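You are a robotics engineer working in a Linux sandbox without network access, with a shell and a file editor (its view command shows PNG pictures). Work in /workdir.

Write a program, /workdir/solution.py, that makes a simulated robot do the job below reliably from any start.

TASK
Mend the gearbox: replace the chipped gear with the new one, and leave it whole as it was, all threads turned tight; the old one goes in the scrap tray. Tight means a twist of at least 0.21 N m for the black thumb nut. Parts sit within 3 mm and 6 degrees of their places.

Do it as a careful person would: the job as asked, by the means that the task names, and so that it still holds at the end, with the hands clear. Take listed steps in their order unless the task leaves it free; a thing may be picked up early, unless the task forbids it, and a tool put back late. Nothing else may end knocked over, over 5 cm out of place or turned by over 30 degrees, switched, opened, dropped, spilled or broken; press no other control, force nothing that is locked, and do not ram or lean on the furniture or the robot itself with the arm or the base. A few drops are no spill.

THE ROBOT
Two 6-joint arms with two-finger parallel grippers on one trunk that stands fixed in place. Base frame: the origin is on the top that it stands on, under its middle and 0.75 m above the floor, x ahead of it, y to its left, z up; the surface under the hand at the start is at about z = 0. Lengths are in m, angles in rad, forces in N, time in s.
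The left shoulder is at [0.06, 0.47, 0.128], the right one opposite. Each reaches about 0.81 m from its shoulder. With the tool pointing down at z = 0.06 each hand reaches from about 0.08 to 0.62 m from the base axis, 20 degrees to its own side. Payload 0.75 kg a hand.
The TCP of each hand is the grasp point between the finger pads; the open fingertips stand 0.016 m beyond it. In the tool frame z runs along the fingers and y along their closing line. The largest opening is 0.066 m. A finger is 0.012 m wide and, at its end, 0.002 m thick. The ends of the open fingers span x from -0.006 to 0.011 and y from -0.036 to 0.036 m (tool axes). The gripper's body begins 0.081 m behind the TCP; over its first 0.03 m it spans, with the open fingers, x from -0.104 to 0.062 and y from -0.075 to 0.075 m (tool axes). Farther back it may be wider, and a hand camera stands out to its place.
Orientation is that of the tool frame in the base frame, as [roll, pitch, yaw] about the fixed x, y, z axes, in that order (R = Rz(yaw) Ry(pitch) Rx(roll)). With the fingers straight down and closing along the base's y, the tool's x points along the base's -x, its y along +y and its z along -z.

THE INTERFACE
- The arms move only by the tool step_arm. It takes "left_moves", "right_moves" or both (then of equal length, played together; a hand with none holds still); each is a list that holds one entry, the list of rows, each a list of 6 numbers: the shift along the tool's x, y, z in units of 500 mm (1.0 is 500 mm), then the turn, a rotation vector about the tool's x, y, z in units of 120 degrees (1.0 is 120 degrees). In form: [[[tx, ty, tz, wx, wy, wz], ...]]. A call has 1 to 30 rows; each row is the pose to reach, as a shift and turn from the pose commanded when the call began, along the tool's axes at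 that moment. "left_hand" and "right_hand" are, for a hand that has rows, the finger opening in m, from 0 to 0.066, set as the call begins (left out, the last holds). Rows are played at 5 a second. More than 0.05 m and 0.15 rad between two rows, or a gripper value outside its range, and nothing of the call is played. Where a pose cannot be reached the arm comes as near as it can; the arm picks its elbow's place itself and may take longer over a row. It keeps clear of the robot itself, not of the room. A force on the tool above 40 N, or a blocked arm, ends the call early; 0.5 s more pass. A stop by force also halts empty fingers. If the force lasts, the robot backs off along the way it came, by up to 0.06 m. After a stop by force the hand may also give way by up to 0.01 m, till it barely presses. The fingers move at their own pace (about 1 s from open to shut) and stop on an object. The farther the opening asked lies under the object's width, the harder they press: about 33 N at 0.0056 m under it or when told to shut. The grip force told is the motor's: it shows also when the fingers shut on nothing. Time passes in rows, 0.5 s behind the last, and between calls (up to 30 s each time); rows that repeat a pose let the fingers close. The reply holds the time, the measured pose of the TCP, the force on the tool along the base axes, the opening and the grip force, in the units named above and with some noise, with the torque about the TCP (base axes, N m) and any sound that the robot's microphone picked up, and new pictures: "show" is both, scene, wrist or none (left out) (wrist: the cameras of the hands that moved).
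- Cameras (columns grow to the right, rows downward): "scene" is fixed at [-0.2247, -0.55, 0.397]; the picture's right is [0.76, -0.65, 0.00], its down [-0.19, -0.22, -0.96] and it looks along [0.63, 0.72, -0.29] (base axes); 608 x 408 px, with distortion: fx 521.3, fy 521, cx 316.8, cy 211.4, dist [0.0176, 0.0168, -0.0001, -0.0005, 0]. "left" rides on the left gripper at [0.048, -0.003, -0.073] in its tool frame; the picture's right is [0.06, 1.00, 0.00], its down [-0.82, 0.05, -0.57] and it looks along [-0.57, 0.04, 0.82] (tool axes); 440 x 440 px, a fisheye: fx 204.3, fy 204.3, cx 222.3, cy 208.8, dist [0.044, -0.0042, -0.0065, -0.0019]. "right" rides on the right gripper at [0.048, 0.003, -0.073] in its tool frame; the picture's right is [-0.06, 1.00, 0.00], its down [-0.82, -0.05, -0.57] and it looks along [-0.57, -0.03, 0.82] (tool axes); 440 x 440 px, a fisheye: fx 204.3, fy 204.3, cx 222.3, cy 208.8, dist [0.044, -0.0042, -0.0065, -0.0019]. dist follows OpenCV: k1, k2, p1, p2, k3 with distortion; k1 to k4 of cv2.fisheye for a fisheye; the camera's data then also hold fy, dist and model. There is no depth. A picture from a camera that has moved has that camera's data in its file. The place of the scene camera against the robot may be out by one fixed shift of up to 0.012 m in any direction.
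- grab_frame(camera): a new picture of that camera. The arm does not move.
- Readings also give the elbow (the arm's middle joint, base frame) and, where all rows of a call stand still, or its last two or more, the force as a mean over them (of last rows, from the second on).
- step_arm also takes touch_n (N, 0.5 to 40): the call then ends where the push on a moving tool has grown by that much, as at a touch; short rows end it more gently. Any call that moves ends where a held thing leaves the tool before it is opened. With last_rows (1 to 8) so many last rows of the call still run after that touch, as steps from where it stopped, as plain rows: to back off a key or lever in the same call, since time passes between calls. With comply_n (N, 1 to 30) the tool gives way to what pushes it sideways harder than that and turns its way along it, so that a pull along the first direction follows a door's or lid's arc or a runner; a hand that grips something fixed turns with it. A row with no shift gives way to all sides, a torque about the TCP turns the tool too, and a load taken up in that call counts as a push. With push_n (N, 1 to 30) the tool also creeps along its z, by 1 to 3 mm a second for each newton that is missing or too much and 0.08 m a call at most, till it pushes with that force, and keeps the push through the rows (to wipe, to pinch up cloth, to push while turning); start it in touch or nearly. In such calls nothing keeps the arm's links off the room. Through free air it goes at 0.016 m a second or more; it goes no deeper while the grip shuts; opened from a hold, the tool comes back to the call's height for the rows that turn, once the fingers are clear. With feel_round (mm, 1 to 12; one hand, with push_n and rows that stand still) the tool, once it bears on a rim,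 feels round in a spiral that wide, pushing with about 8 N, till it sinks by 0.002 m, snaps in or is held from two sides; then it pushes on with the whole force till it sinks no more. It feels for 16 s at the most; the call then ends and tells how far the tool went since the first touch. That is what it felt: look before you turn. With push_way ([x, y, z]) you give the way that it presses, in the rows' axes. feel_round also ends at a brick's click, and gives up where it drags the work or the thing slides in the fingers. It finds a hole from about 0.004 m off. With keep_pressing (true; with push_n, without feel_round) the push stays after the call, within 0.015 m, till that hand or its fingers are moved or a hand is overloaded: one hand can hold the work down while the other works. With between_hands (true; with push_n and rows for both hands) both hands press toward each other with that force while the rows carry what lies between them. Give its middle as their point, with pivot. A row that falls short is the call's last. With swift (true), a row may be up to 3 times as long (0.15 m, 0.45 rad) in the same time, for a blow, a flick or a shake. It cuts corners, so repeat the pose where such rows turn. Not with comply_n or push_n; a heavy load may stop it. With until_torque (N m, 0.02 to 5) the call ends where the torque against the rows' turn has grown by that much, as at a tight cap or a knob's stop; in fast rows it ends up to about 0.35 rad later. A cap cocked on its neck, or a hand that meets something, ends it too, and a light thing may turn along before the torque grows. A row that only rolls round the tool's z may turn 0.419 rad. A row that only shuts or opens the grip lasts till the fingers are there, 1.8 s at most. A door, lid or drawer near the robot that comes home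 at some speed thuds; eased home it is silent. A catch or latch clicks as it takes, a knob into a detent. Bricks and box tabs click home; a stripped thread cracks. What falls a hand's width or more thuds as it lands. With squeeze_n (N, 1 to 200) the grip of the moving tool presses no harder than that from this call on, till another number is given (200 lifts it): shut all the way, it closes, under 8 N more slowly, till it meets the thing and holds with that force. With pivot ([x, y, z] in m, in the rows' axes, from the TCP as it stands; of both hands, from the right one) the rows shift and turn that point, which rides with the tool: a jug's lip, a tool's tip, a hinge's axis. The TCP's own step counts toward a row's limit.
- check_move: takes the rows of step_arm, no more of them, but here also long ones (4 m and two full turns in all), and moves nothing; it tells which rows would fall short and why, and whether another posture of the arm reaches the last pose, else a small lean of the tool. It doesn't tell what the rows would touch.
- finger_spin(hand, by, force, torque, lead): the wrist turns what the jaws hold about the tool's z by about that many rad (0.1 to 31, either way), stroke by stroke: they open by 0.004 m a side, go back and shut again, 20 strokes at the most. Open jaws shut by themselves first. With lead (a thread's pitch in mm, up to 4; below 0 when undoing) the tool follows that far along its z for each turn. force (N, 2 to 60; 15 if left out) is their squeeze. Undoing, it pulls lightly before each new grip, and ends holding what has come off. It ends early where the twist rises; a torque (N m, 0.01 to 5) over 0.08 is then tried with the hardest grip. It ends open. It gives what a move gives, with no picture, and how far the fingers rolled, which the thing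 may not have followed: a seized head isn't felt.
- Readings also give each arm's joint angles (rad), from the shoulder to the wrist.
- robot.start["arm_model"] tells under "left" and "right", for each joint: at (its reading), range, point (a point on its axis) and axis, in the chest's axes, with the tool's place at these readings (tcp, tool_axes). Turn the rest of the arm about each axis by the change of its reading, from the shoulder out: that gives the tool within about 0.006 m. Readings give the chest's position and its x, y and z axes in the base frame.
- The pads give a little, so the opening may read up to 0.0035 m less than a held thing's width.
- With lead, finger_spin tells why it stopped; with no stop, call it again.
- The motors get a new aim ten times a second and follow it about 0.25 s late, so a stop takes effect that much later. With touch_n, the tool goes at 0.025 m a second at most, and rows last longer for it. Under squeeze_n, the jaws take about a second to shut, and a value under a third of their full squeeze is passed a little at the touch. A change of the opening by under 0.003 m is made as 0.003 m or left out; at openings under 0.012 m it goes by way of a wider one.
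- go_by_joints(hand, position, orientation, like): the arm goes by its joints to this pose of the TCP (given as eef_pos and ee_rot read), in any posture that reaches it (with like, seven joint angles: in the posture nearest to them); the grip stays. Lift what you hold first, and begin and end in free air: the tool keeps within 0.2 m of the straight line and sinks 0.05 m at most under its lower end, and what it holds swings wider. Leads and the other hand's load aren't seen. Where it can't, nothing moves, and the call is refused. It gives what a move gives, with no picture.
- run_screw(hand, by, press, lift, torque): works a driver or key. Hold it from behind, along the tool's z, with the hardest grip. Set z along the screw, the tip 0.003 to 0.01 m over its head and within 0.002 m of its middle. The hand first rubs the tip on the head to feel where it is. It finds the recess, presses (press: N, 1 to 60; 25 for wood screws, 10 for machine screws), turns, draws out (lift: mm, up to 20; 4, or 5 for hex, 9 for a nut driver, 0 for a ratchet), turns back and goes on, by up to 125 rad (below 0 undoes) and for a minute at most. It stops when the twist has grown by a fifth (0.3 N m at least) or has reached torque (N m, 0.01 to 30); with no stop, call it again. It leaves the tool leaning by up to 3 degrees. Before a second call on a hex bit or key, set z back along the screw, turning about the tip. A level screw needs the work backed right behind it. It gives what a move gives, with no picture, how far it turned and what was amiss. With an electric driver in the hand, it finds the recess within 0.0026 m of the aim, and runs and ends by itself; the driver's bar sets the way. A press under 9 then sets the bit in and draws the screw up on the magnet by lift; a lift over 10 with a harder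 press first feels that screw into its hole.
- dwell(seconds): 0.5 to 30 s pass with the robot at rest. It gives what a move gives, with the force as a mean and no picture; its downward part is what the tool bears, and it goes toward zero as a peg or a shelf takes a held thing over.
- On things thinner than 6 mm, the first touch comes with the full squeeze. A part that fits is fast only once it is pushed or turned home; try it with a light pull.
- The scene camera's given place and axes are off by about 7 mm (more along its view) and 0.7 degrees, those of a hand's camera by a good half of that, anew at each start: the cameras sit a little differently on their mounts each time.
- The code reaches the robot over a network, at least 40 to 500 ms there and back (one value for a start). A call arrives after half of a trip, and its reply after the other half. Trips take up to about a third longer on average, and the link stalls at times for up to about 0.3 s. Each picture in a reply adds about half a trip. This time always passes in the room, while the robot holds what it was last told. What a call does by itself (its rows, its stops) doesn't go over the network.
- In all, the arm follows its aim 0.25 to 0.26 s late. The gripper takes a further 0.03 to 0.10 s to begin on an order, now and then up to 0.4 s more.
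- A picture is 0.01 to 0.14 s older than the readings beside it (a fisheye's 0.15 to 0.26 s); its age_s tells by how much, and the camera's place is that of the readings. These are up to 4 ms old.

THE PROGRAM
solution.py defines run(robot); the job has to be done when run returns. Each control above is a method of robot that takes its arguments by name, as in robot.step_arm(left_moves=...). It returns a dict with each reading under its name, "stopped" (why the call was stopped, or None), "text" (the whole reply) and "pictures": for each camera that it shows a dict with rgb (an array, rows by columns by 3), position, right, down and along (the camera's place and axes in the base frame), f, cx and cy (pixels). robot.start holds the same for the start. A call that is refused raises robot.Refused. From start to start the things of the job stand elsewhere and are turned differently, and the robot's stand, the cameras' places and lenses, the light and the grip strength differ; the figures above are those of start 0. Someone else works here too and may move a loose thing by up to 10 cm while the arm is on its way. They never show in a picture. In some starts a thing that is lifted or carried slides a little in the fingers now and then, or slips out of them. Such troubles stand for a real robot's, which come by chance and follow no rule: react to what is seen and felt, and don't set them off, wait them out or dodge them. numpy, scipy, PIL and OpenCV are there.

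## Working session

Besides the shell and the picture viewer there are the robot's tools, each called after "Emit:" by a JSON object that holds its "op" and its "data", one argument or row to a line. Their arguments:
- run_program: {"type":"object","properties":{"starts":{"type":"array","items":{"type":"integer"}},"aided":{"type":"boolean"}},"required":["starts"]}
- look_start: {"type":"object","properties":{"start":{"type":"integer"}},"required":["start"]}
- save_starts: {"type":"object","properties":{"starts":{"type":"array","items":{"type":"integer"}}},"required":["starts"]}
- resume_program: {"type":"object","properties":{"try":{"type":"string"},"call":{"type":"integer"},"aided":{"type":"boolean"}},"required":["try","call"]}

Start 0 reads:
clock: 0.0
left_eef_pos: [0.297, 0.1939, 0.2686]
left_ee_rot: [3.133, -0.007, 3.14]
left_wrist_force: [-0.7, 0.8, 0.0]
left_ft_torque: [0.01, 0.03, 0.0]
left_finger_gap: 0.0661
left_grasp_force: 0.0
left_joint angles: [0.862, 0.033, 0.0, 1.396, 0.0, 1.726, 0.86]
left_elbow: [0.1051, 0.4171, 0.426]
right_eef_pos: [0.2802, -0.0744, 0.2676]
right_ee_rot: [-3.129, -0.007, 3.14]
right_wrist_force: [0.5, 0.1, 0.5]
right_ft_torque: [0.01, -0.01, -0.01]
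right_finger_gap: 0.0661
right_grasp_force: 0.1
right_joint angles: [1.061, 0.384, 0.0, 0.906, 0.002, 1.866, 1.063]
right_elbow: [0.1421, -0.3239, 0.3841]
chest position: [0.0, -0.0, 0.1279]
chest axes: [[1.0, 0.0, 0.0], [0.0, 1.0, 0.0], [0.0, 0.0, 1.0]]
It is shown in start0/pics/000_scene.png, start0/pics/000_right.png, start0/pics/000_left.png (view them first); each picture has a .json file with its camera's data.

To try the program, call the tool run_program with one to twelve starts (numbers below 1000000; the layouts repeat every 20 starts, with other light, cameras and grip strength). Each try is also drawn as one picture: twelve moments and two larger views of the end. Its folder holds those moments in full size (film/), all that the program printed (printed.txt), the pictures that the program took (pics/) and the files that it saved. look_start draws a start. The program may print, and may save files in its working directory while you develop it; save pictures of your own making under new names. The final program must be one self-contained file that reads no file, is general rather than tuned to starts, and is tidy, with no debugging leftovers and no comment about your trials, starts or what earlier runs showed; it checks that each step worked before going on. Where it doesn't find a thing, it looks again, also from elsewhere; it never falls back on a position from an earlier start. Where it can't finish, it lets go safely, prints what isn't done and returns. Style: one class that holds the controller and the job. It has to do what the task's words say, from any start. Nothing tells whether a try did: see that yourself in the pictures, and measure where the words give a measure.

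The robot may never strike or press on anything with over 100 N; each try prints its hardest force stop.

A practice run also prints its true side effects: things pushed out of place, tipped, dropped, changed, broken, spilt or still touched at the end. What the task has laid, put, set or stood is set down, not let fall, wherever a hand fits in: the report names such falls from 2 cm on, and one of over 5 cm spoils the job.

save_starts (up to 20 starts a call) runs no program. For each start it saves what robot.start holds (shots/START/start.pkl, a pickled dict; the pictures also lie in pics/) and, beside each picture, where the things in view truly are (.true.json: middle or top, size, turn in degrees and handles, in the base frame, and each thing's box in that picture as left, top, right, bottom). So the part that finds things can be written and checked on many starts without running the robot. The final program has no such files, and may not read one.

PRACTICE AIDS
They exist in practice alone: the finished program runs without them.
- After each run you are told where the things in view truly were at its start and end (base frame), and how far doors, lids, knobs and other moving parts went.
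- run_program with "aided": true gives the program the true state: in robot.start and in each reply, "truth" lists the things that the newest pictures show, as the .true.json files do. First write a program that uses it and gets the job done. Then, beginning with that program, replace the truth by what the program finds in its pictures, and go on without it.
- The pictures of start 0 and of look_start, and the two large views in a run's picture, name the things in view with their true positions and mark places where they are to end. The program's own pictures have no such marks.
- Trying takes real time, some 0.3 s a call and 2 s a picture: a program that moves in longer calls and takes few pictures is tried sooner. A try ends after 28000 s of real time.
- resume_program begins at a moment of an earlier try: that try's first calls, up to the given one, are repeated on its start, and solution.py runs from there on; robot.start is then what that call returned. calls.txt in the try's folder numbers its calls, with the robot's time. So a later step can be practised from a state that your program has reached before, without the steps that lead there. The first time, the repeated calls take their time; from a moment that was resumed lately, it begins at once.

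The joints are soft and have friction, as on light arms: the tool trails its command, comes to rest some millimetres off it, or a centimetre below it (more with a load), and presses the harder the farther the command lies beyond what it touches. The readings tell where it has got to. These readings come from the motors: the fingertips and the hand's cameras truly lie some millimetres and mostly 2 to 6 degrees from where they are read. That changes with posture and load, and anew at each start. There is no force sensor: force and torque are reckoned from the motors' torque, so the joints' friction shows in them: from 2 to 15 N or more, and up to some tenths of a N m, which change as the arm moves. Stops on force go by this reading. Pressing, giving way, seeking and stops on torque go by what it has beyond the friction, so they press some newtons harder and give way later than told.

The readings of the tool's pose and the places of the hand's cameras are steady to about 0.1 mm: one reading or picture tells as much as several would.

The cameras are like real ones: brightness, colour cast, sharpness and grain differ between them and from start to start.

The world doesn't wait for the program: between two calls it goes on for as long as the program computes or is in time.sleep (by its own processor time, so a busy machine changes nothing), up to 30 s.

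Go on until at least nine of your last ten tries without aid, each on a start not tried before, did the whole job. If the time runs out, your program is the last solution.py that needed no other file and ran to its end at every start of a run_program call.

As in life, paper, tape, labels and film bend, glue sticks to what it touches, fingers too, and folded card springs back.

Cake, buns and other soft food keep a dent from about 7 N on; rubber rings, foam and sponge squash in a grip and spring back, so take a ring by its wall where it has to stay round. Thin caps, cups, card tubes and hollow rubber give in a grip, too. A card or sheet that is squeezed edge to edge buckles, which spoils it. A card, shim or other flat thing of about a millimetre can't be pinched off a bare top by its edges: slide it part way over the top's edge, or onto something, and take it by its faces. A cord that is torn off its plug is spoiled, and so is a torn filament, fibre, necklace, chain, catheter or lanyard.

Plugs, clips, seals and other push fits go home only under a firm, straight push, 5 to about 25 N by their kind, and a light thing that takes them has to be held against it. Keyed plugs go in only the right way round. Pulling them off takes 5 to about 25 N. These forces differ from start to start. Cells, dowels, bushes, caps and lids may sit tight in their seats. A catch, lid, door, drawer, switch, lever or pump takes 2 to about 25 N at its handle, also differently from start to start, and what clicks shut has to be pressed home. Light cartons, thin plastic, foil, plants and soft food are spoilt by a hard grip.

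```bash
cd /workdir; ls -laR . | head -50; cat start0/pics/*.json; nproc; free -g; python3 -c "import cv2, numpy, scipy; print(cv2.__version__, numpy.__version__, scipy.__version__)"; pip list 2>/dev/null
```

```text
.:
total 16
drwxr-xr-x  4 agent agent 4096 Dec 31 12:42 .
drwxr-xr-x 22 root  root  4096 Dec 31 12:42 ..
drwxr-xr-x  2 agent agent 4096 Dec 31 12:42 pics
drwxr-xr-x  3 agent agent 4096 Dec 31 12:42 start0

./pics:
total 8
drwxr-xr-x 2 agent agent 4096 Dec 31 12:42 .
drwxr-xr-x 4 agent agent 4096 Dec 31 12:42 ..

./start0:
total 12
drwxr-xr-x 3 agent agent 4096 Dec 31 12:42 .
drwxr-xr-x 4 agent agent 4096 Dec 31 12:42 ..
drwxr-xr-x 2 agent agent 4096 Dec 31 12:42 pics

./start0/pics:
total 944
drwxr-xr-x 2 agent agent   4096 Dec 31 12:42 .
drwxr-xr-x 3 agent agent   4096 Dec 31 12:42 ..
-rw-r--r-- 1 agent agent    273 Jan  1  1970 000_left.json
-rw-r--r-- 1 agent agent 306667 Jan  1  1970 000_left.png
-rw-r--r-- 1 agent agent    274 Jan  1  1970 000_right.json
-rw-r--r-- 1 agent agent 263597 Jan  1  1970 000_right.png
-rw-r--r-- 1 agent agent    275 Jan  1  1970 000_scene.json
-rw-r--r-- 1 agent agent 372676 Jan  1  1970 000_scene.png
{"position": [0.2502, 0.1904, 0.3422], "right": [-0.0586, 0.9982, 0.0074], "down": [0.8202, 0.0439, 0.5703], "along": [0.569, 0.0395, -0.8214], "f": 204.3, "cx": 222.3, "cy": 208.8, "fy": 204.3, "dist": [0.044, -0.0042, -0.0065, -0.0019], "model": "fisheye", "age_s": 0.22}{"position": [0.234, -0.071, 0.3418], "right": [0.0611, 0.998, -0.0144], "down": [0.8203, -0.042, 0.5703], "along": [0.5686, -0.0467, -0.8214], "f": 204.3, "cx": 222.3, "cy": 208.8, "fy": 204.3, "dist": [0.044, -0.0042, -0.0065, -0.0019], "model": "fisheye", "age_s": 0.245}{"position": [-0.2247, -0.55, 0.397], "right": [0.7558, -0.6548, 0.0], "down": [-0.1872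, -0.2162, -0.9582], "along": [0.6274, 0.7243, -0.286], "f": 521.3, "cx": 316.8, "cy": 211.4, "fy": 521.0, "dist": [0.0176, 0.0168, -0.0001, -0.0005, 0], "model": "radial", "age_s": 0.087}2
               total        used        free      shared  buff/cache   available
Mem:               3           0           3           0           0           3
Swap:              0           0           0
4.12.0 2.3.5 1.16.1
```

View /workdir/start0/pics/000_scene.png

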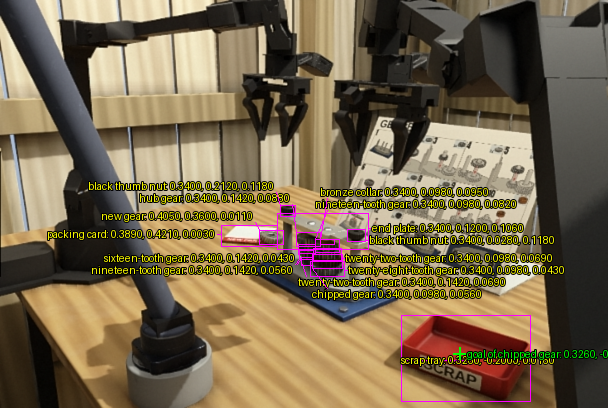

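View /workdir/start0/pics/000_right.png

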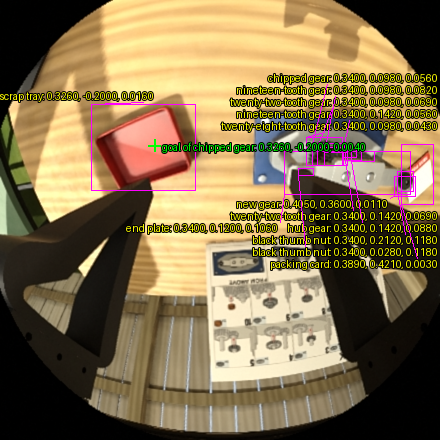

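View /workdir/start0/pics/000_left.png

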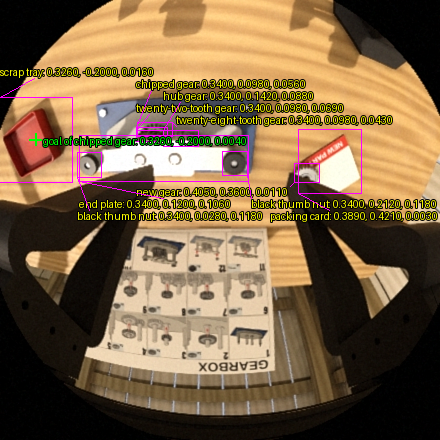

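Emit:
{"op": "save_starts", "data": {
  "starts": [0,1,2,3,4,5,6,7,8,9,10,11,12,13,14,15,16,17,18,19]
}}

```text
shots/0: start.pkl, pics/000_scene.true.json, pics/000_right.true.json, pics/000_left.true.json
shots/1: start.pkl, pics/000_scene.true.json, pics/000_right.true.json, pics/000_left.true.json
shots/2: start.pkl, pics/000_scene.true.json, pics/000_right.true.json, pics/000_left.true.json
shots/3: start.pkl, pics/000_scene.true.json, pics/000_right.true.json, pics/000_left.true.json
shots/4: start.pkl, pics/000_scene.true.json, pics/000_right.true.json, pics/000_left.true.json
shots/5: start.pkl, pics/000_scene.true.json, pics/000_right.true.json, pics/000_left.true.json
shots/6: start.pkl, pics/000_scene.true.json, pics/000_right.true.json, pics/000_left.true.json
shots/7: start.pkl, pics/000_scene.true.json, pics/000_right.true.json, pics/000_left.true.json
shots/8: start.pkl, pics/000_scene.true.json, pics/000_right.true.json, pics/000_left.true.json
shots/9: start.pkl, pics/000_scene.true.json, pics/000_right.true.json, pics/000_left.true.json
shots/10: start.pkl, pics/000_scene.true.json, pics/000_right.true.json, pics/000_left.true.json
shots/11: start.pkl, pics/000_scene.true.json, pics/000_right.true.json, pics/000_left.true.json
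shots/12: start.pkl, pics/000_scene.true.json, pics/000_right.true.json, pics/000_left.true.json
shots/13: start.pkl, pics/000_scene.true.json, pics/000_right.true.json, pics/000_left.true.json
shots/14: start.pkl, pics/000_scene.true.json, pics/000_right.true.json, pics/000_left.true.json
shots/15: start.pkl, pics/000_scene.true.json, pics/000_right.true.json, pics/000_left.true.json
shots/16: start.pkl, pics/000_scene.true.json, pics/000_right.true.json, pics/000_left.true.json
shots/17: start.pkl, pics/000_scene.true.json, pics/000_right.true.json, pics/000_left.true.json
shots/18: start.pkl, pics/000_scene.true.json, pics/000_right.true.json, pics/000_left.true.json
shots/19: start.pkl, pics/000_scene.true.json, pics/000_right.true.json, pics/000_left.true.json
```

```bash
cd /workdir; ls -R shots | head -30; cat shots/0/pics/*left*.true.json
```

```text
shots:
0
1
10
11
12
13
14
15
16
17
18
19
2
3
4
5
6
7
8
9

shots/0:
pics
start.pkl

shots/0/pics:
000_left.json
000_left.png
000_left.true.json
{"time_s": 0.0, "things": [{"name": "twenty-eight-tooth gear", "centre": [0.34, 0.098, 0.043], "size": [0.06, 0.06, 0.013], "yaw": 96.0, "tilt": 0, "foot_top_z": [0.036, 0.049], "box": [137, 122, 172, 136]}, {"name": "sixteen-tooth gear", "centre": [0.34, 0.142, 0.043], "size": [0.036, 0.036, 0.013], "yaw": -90.0, "tilt": 0, "foot_top_z": [0.036, 0.049]}, {"name": "new gear", "centre": [0.405, 0.36, 0.011], "size": [0.053, 0.054, 0.013], "yaw": 18.0, "tilt": 12, "foot_top_z": [-0.002, 0.025], "box": [294, 163, 319, 182]}, {"name": "nineteen-tooth gear", "centre": [0.34, 0.142, 0.056], "size": [0.041, 0.042, 0.013], "yaw": -90.0, "tilt": 0, "foot_top_z": [0.049, 0.062]}, {"name": "twenty-two-tooth gear", "centre": [0.34, 0.098, 0.069], "size": [0.048, 0.047, 0.013], "yaw": 98.0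, "tilt": 0, "foot_top_z": [0.062, 0.076], "box": [136, 130, 163, 141]}, {"name": "twenty-two-tooth gear", "centre": [0.34, 0.142, 0.069], "size": [0.048, 0.047, 0.013], "yaw": -90.0, "tilt": 0, "foot_top_z": [0.062, 0.076]}, {"name": "nineteen-tooth gear", "centre": [0.34, 0.098, 0.082], "size": [0.041, 0.042, 0.013], "yaw": 99.0, "tilt": 0, "foot_top_z": [0.076, 0.089]}, {"name": "hub gear", "centre": [0.34, 0.142, 0.088], "size": [0.053, 0.054, 0.025], "yaw": -90.0, "tilt": 0, "foot_top_z": [0.076, 0.101], "box": [163, 130, 198, 146]}, {"name": "bronze collar", "centre": [0.34, 0.098, 0.095], "size": [0.026, 0.026, 0.012], "yaw": -90.0, "tilt": 0, "foot_top_z": [0.089, 0.101]}, {"name": "end plate", "centre": [0.34, 0.12, 0.106], "size": [0.216, 0.046, 0.01], "yaw": -90.0, "tilt": 0, "foot_top_z": [0.101, 0.111], "box": [79, 135, 248, 181]}, {"name": "black thumb nut", "centre": [0.34, 0.212, 0.118], "size": [0.028, 0.028, 0.015], "yaw": -90.0, "tilt": 0, "foot_top_z": [0.111, 0.126], "box": [222, 151, 247, 175]}, {"name": "black thumb nut", "centre": [0.34, 0.028, 0.118], "size": [0.028, 0.028, 0.015], "yaw": -90.0, "tilt": 0, "foot_top_z": [0.111, 0.126], "box": [77, 152, 101, 177]}, {"name": "chipped gear", "centre": [0.34, 0.098, 0.056], "size": [0.053, 0.053, 0.013], "yaw": 97.0, "tilt": 0, "foot_top_z": [0.049, 0.062], "box": [136, 127, 167, 141]}, {"name": "scrap tray", "top": [0.326, -0.2, 0.004], "size": [0.134, 0.104], "yaw": -76.0}, {"name": "scrap tray", "centre": [0.326, -0.2, 0.016], "size": [0.14, 0.11, 0.032], "yaw": -76.0, "tilt": 0, "foot_top_z": [0.0, 0.032], "box": [-3, 97, 72, 182]}, {"name": "packing card", "centre": [0.389, 0.421, 0.003], "size": [0.1, 0.11, 0.006], "yaw": -50.0, "tilt": 0, "foot_top_z": [0.0, 0.006], "box": [298, 129, 361, 193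]}]}
```

```bash
cd /workdir; cat > tr.py <<'E'
import json,sys,glob
def things(s):
    out=[]
    for f in sorted(glob.glob(f'shots/{s}/pics/*.true.json')):
        for t in json.load(open(f))['things']:
            t=dict(t); t.pop('box',None)
            if t not in out: out.append(t)
    return out
if __name__=='__main__':
  for s in sys.argv[1:]:
    print('---',s)
    for t in things(s):
        if 'centre' in t: print(f"{t['name']:26s}",t['centre'],t['size'],t['yaw'],t['tilt'],t['foot_top_z'])
E
python3 tr.py 1 2 3 4 5; python3 -c "
import pickle
d=pickle.load(open('shots/0/start.pkl','rb'))
for k,v in d.items():
    if k=='pictures':
        for c,p in v.items(): print(c,{a:(b if a!='rgb' else b.shape) for a,b in p.items()})
    else: print(k,v)
"
```

```text
--- 1
twenty-eight-tooth gear    [0.24, 0.098, 0.043] [0.06, 0.06, 0.013] 96.0 0 [0.036, 0.049]
new gear                   [0.382, 0.426, 0.013] [0.053, 0.054, 0.013] 116.0 0 [0.006, 0.019]
nineteen-tooth gear        [0.24, 0.142, 0.056] [0.041, 0.042, 0.013] -90.0 0 [0.049, 0.062]
twenty-two-tooth gear      [0.24, 0.098, 0.069] [0.048, 0.047, 0.013] 98.0 0 [0.062, 0.076]
twenty-two-tooth gear      [0.24, 0.142, 0.069] [0.048, 0.047, 0.013] -90.0 0 [0.062, 0.076]
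nineteen-tooth gear        [0.24, 0.098, 0.082] [0.041, 0.042, 0.013] 99.0 0 [0.076, 0.089]
hub gear                   [0.24, 0.142, 0.088] [0.053, 0.054, 0.025] -90.0 0 [0.076, 0.101]
end plate                  [0.24, 0.12, 0.106] [0.216, 0.046, 0.01] -90.0 0 [0.101, 0.111]
black thumb nut            [0.24, 0.212, 0.118] [0.028, 0.028, 0.015] -90.0 0 [0.111, 0.126]
black thumb nut            [0.24, 0.028, 0.118] [0.028, 0.028, 0.015] -90.0 0 [0.111, 0.126]
chipped gear               [0.24, 0.098, 0.056] [0.053, 0.053, 0.013] 97.0 0 [0.049, 0.062]
packing card               [0.336, 0.401, 0.003] [0.1, 0.11, 0.006] -122.0 0 [0.0, 0.006]
leaflet                    [0.544, 0.088, 0.133] [0.42, 0.193, 0.265] -95.0 0 [0.0, 0.265]
scrap tray                 [0.313, -0.222, 0.016] [0.14, 0.11, 0.032] -108.0 0 [0.0, 0.032]
--- 2
twenty-eight-tooth gear    [0.29, 0.048, 0.043] [0.06, 0.06, 0.013] 96.0 0 [0.036, 0.049]
sixteen-tooth gear         [0.29, 0.092, 0.043] [0.036, 0.036, 0.013] -90.0 0 [0.036, 0.049]
new gear                   [0.12, 0.203, 0.007] [0.053, 0.054, 0.013] -127.0 0 [0.0, 0.013]
nineteen-tooth gear        [0.29, 0.092, 0.056] [0.041, 0.042, 0.013] -90.0 0 [0.049, 0.062]
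twenty-two-tooth gear      [0.29, 0.048, 0.069] [0.048, 0.047, 0.013] 98.0 0 [0.062, 0.076]
twenty-two-tooth gear      [0.29, 0.092, 0.069] [0.048, 0.047, 0.013] -90.0 0 [0.062, 0.076]
nineteen-tooth gear        [0.29, 0.048, 0.082] [0.041, 0.042, 0.013] 99.0 0 [0.076, 0.089]
hub gear                   [0.29, 0.092, 0.088] [0.053, 0.054, 0.025] -90.0 0 [0.076, 0.101]
bronze collar              [0.29, 0.048, 0.095] [0.026, 0.026, 0.012] -90.0 0 [0.089, 0.101]
end plate                  [0.29, 0.07, 0.106] [0.216, 0.046, 0.01] -90.0 0 [0.101, 0.111]
black thumb nut            [0.29, 0.162, 0.118] [0.028, 0.028, 0.015] -90.0 0 [0.111, 0.126]
black thumb nut            [0.29, -0.022, 0.118] [0.028, 0.028, 0.015] -90.0 0 [0.111, 0.126]
chipped gear               [0.29, 0.048, 0.056] [0.053, 0.053, 0.013] 97.0 0 [0.049, 0.062]
scrap tray                 [0.306, -0.206, 0.016] [0.14, 0.11, 0.032] -103.0 0 [0.0, 0.032]
leaflet                    [0.539, 0.107, 0.133] [0.42, 0.193, 0.265] -88.0 0 [0.0, 0.265]
--- 3
twenty-eight-tooth gear    [0.34, 0.098, 0.043] [0.06, 0.06, 0.013] 96.0 0 [0.036, 0.049]
new gear                   [0.437, 0.167, 0.007] [0.053, 0.054, 0.013] -176.0 0 [0.0, 0.013]
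nineteen-tooth gear        [0.34, 0.142, 0.056] [0.041, 0.042, 0.013] -90.0 0 [0.049, 0.062]
twenty-two-tooth gear      [0.34, 0.098, 0.069] [0.048, 0.047, 0.013] 98.0 0 [0.062, 0.076]
twenty-two-tooth gear      [0.34, 0.142, 0.069] [0.048, 0.047, 0.013] -90.0 0 [0.062, 0.076]
nineteen-tooth gear        [0.34, 0.098, 0.082] [0.041, 0.042, 0.013] 99.0 0 [0.076, 0.089]
hub gear                   [0.34, 0.142, 0.088] [0.053, 0.054, 0.025] -90.0 0 [0.076, 0.101]
bronze collar              [0.34, 0.098, 0.095] [0.026, 0.026, 0.012] -90.0 0 [0.089, 0.101]
end plate                  [0.34, 0.12, 0.106] [0.216, 0.046, 0.01] -90.0 0 [0.101, 0.111]
black thumb nut            [0.34, 0.212, 0.118] [0.028, 0.028, 0.015] -90.0 0 [0.111, 0.126]
black thumb nut            [0.34, 0.028, 0.118] [0.028, 0.028, 0.015] -90.0 0 [0.111, 0.126]
chipped gear               [0.34, 0.098, 0.056] [0.053, 0.053, 0.013] 97.0 0 [0.049, 0.062]
leaflet                    [0.588, 0.253, 0.133] [0.42, 0.193, 0.265] -89.0 0 [0.0, 0.265]
packing card               [0.41, 0.38, 0.003] [0.1, 0.11, 0.006] -87.0 0 [0.0, 0.006]
scrap tray                 [0.458, -0.18, 0.016] [0.14, 0.11, 0.032] -109.0 0 [0.0, 0.032]
--- 4
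twenty-eight-tooth gear    [0.24, 0.098, 0.043] [0.06, 0.06, 0.013] 96.0 0 [0.036, 0.049]
sixteen-tooth gear         [0.24, 0.142, 0.043] [0.036, 0.036, 0.013] -90.0 0 [0.036, 0.049]
new gear                   [0.171, 0.322, 0.007] [0.053, 0.054, 0.013] -84.0 0 [0.0, 0.013]
nineteen-tooth gear        [0.24, 0.142, 0.056] [0.041, 0.042, 0.013] -90.0 0 [0.049, 0.062]
twenty-two-tooth gear      [0.24, 0.098, 0.069] [0.048, 0.047, 0.013] 98.0 0 [0.062, 0.076]
twenty-two-tooth gear      [0.24, 0.142, 0.069] [0.048, 0.047, 0.013] -90.0 0 [0.062, 0.076]
nineteen-tooth gear        [0.24, 0.098, 0.082] [0.041, 0.042, 0.013] 99.0 0 [0.076, 0.089]
hub gear                   [0.24, 0.142, 0.088] [0.053, 0.054, 0.025] -90.0 0 [0.076, 0.101]
end plate                  [0.24, 0.12, 0.106] [0.216, 0.046, 0.01] -90.0 0 [0.101, 0.111]
black thumb nut            [0.24, 0.212, 0.118] [0.028, 0.028, 0.015] -90.0 0 [0.111, 0.126]
black thumb nut            [0.24, 0.028, 0.118] [0.028, 0.028, 0.015] -90.0 0 [0.111, 0.126]
chipped gear               [0.24, 0.098, 0.056] [0.053, 0.053, 0.013] 97.0 0 [0.049, 0.062]
scrap tray                 [0.237, -0.159, 0.016] [0.14, 0.11, 0.032] -86.0 0 [0.0, 0.032]
leaflet                    [0.53, 0.069, 0.133] [0.42, 0.193, 0.265] -90.0 0 [0.0, 0.265]
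packing card               [0.31, 0.38, 0.003] [0.1, 0.11, 0.006] -87.0 0 [0.0, 0.006]
--- 5
twenty-eight-tooth gear    [0.34, 0.048, 0.043] [0.06, 0.06, 0.013] 96.0 0 [0.036, 0.049]
sixteen-tooth gear         [0.34, 0.092, 0.043] [0.036, 0.036, 0.013] -90.0 0 [0.036, 0.049]
new gear                   [0.422, 0.474, 0.007] [0.053, 0.054, 0.013] -126.0 0 [0.0, 0.013]
nineteen-tooth gear        [0.34, 0.092, 0.056] [0.041, 0.042, 0.013] -90.0 0 [0.049, 0.062]
twenty-two-tooth gear      [0.34, 0.048, 0.069] [0.048, 0.047, 0.013] 98.0 0 [0.062, 0.076]
twenty-two-tooth gear      [0.34, 0.092, 0.069] [0.048, 0.047, 0.013] -90.0 0 [0.062, 0.076]
nineteen-tooth gear        [0.34, 0.048, 0.082] [0.041, 0.042, 0.013] 99.0 0 [0.076, 0.089]
hub gear                   [0.34, 0.092, 0.088] [0.053, 0.054, 0.025] -90.0 0 [0.076, 0.101]
end plate                  [0.34, 0.07, 0.106] [0.216, 0.046, 0.01] -90.0 0 [0.101, 0.111]
black thumb nut            [0.34, 0.162, 0.118] [0.028, 0.028, 0.015] -90.0 0 [0.111, 0.126]
black thumb nut            [0.34, -0.022, 0.118] [0.028, 0.028, 0.015] -90.0 0 [0.111, 0.126]
chipped gear               [0.34, 0.048, 0.056] [0.053, 0.053, 0.013] 97.0 0 [0.049, 0.062]
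packing card               [0.41, 0.33, 0.003] [0.1, 0.11, 0.006] -87.0 0 [0.0, 0.006]
leaflet                    [0.615, 0.074, 0.133] [0.42, 0.193, 0.265] -92.0 0 [0.0, 0.265]
scrap tray                 [0.472, -0.25, 0.016] [0.14, 0.11, 0.032] -56.0 0 [0.0, 0.032]
stopped None
text clock: 0.0
left_eef_pos: [0.297, 0.1939, 0.2686]
left_ee_rot: [3.133, -0.007, 3.14]
left_wrist_force: [-0.7, 0.8, 0.0]
left_ft_torque: [0.01, 0.03, 0.0]
left_finger_gap: 0.0661
left_grasp_force: 0.0
left_joint angles: [0.862, 0.033, 0.0, 1.396, 0.0, 1.726, 0.86]
left_elbow: [0.1051, 0.4171, 0.426]
right_eef_pos: [0.2802, -0.0744, 0.2676]
right_ee_rot: [-3.129, -0.007, 3.14]
right_wrist_force: [0.5, 0.1, 0.5]
right_ft_torque: [0.01, -0.01, -0.01]
right_finger_gap: 0.0661
right_grasp_force: 0.1
right_joint angles: [1.061, 0.384, 0.0, 0.906, 0.002, 1.866, 1.063]
right_elbow: [0.1421, -0.3239, 0.3841]
chest position: [0.0, -0.0, 0.1279]
chest axes: [[1.0, 0.0, 0.0], [0.0, 1.0, 0.0], [0.0, 0.0, 1.0]]
clock 0.0
left_eef_pos [0.297, 0.1939, 0.2686]
left_ee_rot [3.133, -0.007, 3.14]
left_wrist_force [-0.7, 0.8, 0.0]
left_ft_torque [0.01, 0.03, 0.0]
left_finger_gap 0.0661
left_grasp_force 0.0
left_joint angles [0.862, 0.033, 0.0, 1.396, 0.0, 1.726, 0.86]
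left_elbow [0.1051, 0.4171, 0.426]
right_eef_pos [0.2802, -0.0744, 0.2676]
right_ee_rot [-3.129, -0.007, 3.14]
right_wrist_force [0.5, 0.1, 0.5]
right_ft_torque [0.01, -0.01, -0.01]
right_finger_gap 0.0661
right_grasp_force 0.1
right_joint angles [1.061, 0.384, 0.0, 0.906, 0.002, 1.866, 1.063]
right_elbow [0.1421, -0.3239, 0.3841]
chest position [0.0, -0.0, 0.1279]
chest axes [[1.0, 0.0, 0.0], [0.0, 1.0, 0.0], [0.0, 0.0, 1.0]]
scene {'position': array([-0.2247, -0.55  ,  0.397 ]), 'right': array([ 0.7558, -0.6548,  0.    ]), 'down': array([-0.1872, -0.2162, -0.9582]), 'along': array([ 0.6274,  0.7243, -0.286 ]), 'f': 521.3, 'cx': 316.8, 'cy': 211.4, 'fy': 521.0, 'dist': array([ 0.0176,  0.0168, -0.0001, -0.0005,  0.    ]), 'model': 'radial', 'age_s': 0.087, 'rgb': (408, 608, 3)}
right {'position': array([ 0.234 , -0.071 ,  0.3418]), 'right': array([ 0.0611,  0.998 , -0.0144]), 'down': array([ 0.8203, -0.042 ,  0.5703]), 'along': array([ 0.5686, -0.0467, -0.8214]), 'f': 204.3, 'cx': 222.3, 'cy': 208.8, 'fy': 204.3, 'dist': array([ 0.044 , -0.0042, -0.0065, -0.0019]), 'model': 'fisheye', 'age_s': 0.245, 'rgb': (440, 440, 3)}
left {'position': array([0.2502, 0.1904, 0.3422]), 'right': array([-0.0586,  0.9982,  0.0074]), 'down': array([0.8202, 0.0439, 0.5703]), 'along': array([ 0.569 ,  0.0395, -0.8214]), 'f': 204.3, 'cx': 222.3, 'cy': 208.8, 'fy': 204.3, 'dist': array([ 0.044 , -0.0042, -0.0065, -0.0019]), 'model': 'fisheye', 'age_s': 0.22, 'rgb': (440, 440, 3)}
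arm_model {'left': {'at': [0.86184, 0.03299, 0.00017, 1.39574, 0.0, 1.72526, 0.85992], 'range': [[-3.05433, 3.05433], [-1.81514, 1.22173], [0.0, 0.0], [0.03491, 3.10669], [-3.05433, 3.05433], [-1.8326, 2.19911], [-3.05433, 3.05433]], 'point': [[0.06, 0.47, -0.048], [0.06, 0.47, 0.0], [0.06, 0.47, 0.0], [0.1052, 0.4173, 0.2979], [0.2341, 0.267, 0.3262], [0.2985, 0.1919, 0.3404], [0.2977, 0.1929, 0.2357]], 'axis': [[0.0, 0.0, -1.0], [0.759, 0.6511, 0.0], [0.0, 0.0, 0.0], [0.759, 0.6511, 0.0], [-0.6445, 0.7514, -0.1416], [0.759, 0.6511, -0.0001], [0.0081, -0.0094, 0.9999]], 'slides': [False, False, False, False, False, False, False], 'tcp': [0.297, 0.1938, 0.1407], 'tool_axes': [[-1.0, 0.001, 0.0073], [0.0011, 1.0, 0.0094], [-0.0073, 0.0094, -0.9999]]}, 'right': {'at': [1.06186, 0.3831, 0.0, 0.90635, 0.00157, 1.86646, 1.06238], 'range': [[-3.05433, 3.05433], [-1.81514, 1.22173], [0.0, 0.0], [0.03491, 3.10669], [-3.05433, 3.05433], [-1.8326, 2.19911], [-3.05433, 3.05433]], 'point': [[0.06, -0.47, -0.048], [0.06, -0.47, 0.0], [0.06, -0.47, 0.0], [0.1416, -0.3238, 0.256], [0.2352, -0.156, 0.3115], [0.282, -0.0721, 0.3393], [0.2811, -0.0734, 0.2345]], 'axis': [[0.0, 0.0, 1.0], [-0.8733, 0.4873, 0.0], [0.0, 0.0, 0.0], [-0.8733, 0.4873, 0.0], [0.4681, 0.839, 0.2775], [-0.8735, 0.4869, 0.0015], [-0.0083, -0.0118, -0.9999]], 'slides': [False, False, False, False, False, False, False], 'tcp': [0.2804, -0.0745, 0.1396], 'tool_axes': [[-1.0, 0.0009, 0.0075], [0.0008, 0.9999, -0.0118], [-0.0075, -0.0118, -0.9999]]}}
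```

```bash
cd /workdir; mkdir -p v; python3 -c "
import cv2,numpy as np
ims=[cv2.imread(f'shots/{s}/pics/000_scene.png') for s in range(12)]
print([i.shape for i in ims])
ims=[cv2.resize(i,(608,408)) for i in ims]
cv2.imwrite('v/a.png',np.vstack([np.hstack(ims[i:i+3]) for i in range(0,12,3)]))
i=cv2.imread('shots/0/pics/000_scene.png')
cv2.imwrite('v/b.png',cv2.resize(i[100:340,200:540],None,fx=4,fy=4,interpolation=cv2.INTER_CUBIC))
"
```

```text
[(408, 608, 3), (408, 608, 3), (408, 608, 3), (408, 608, 3), (408, 608, 3), (408, 608, 3), (408, 608, 3), (408, 608, 3), (408, 608, 3), (408, 608, 3), (408, 608, 3), (408, 608, 3)]
```

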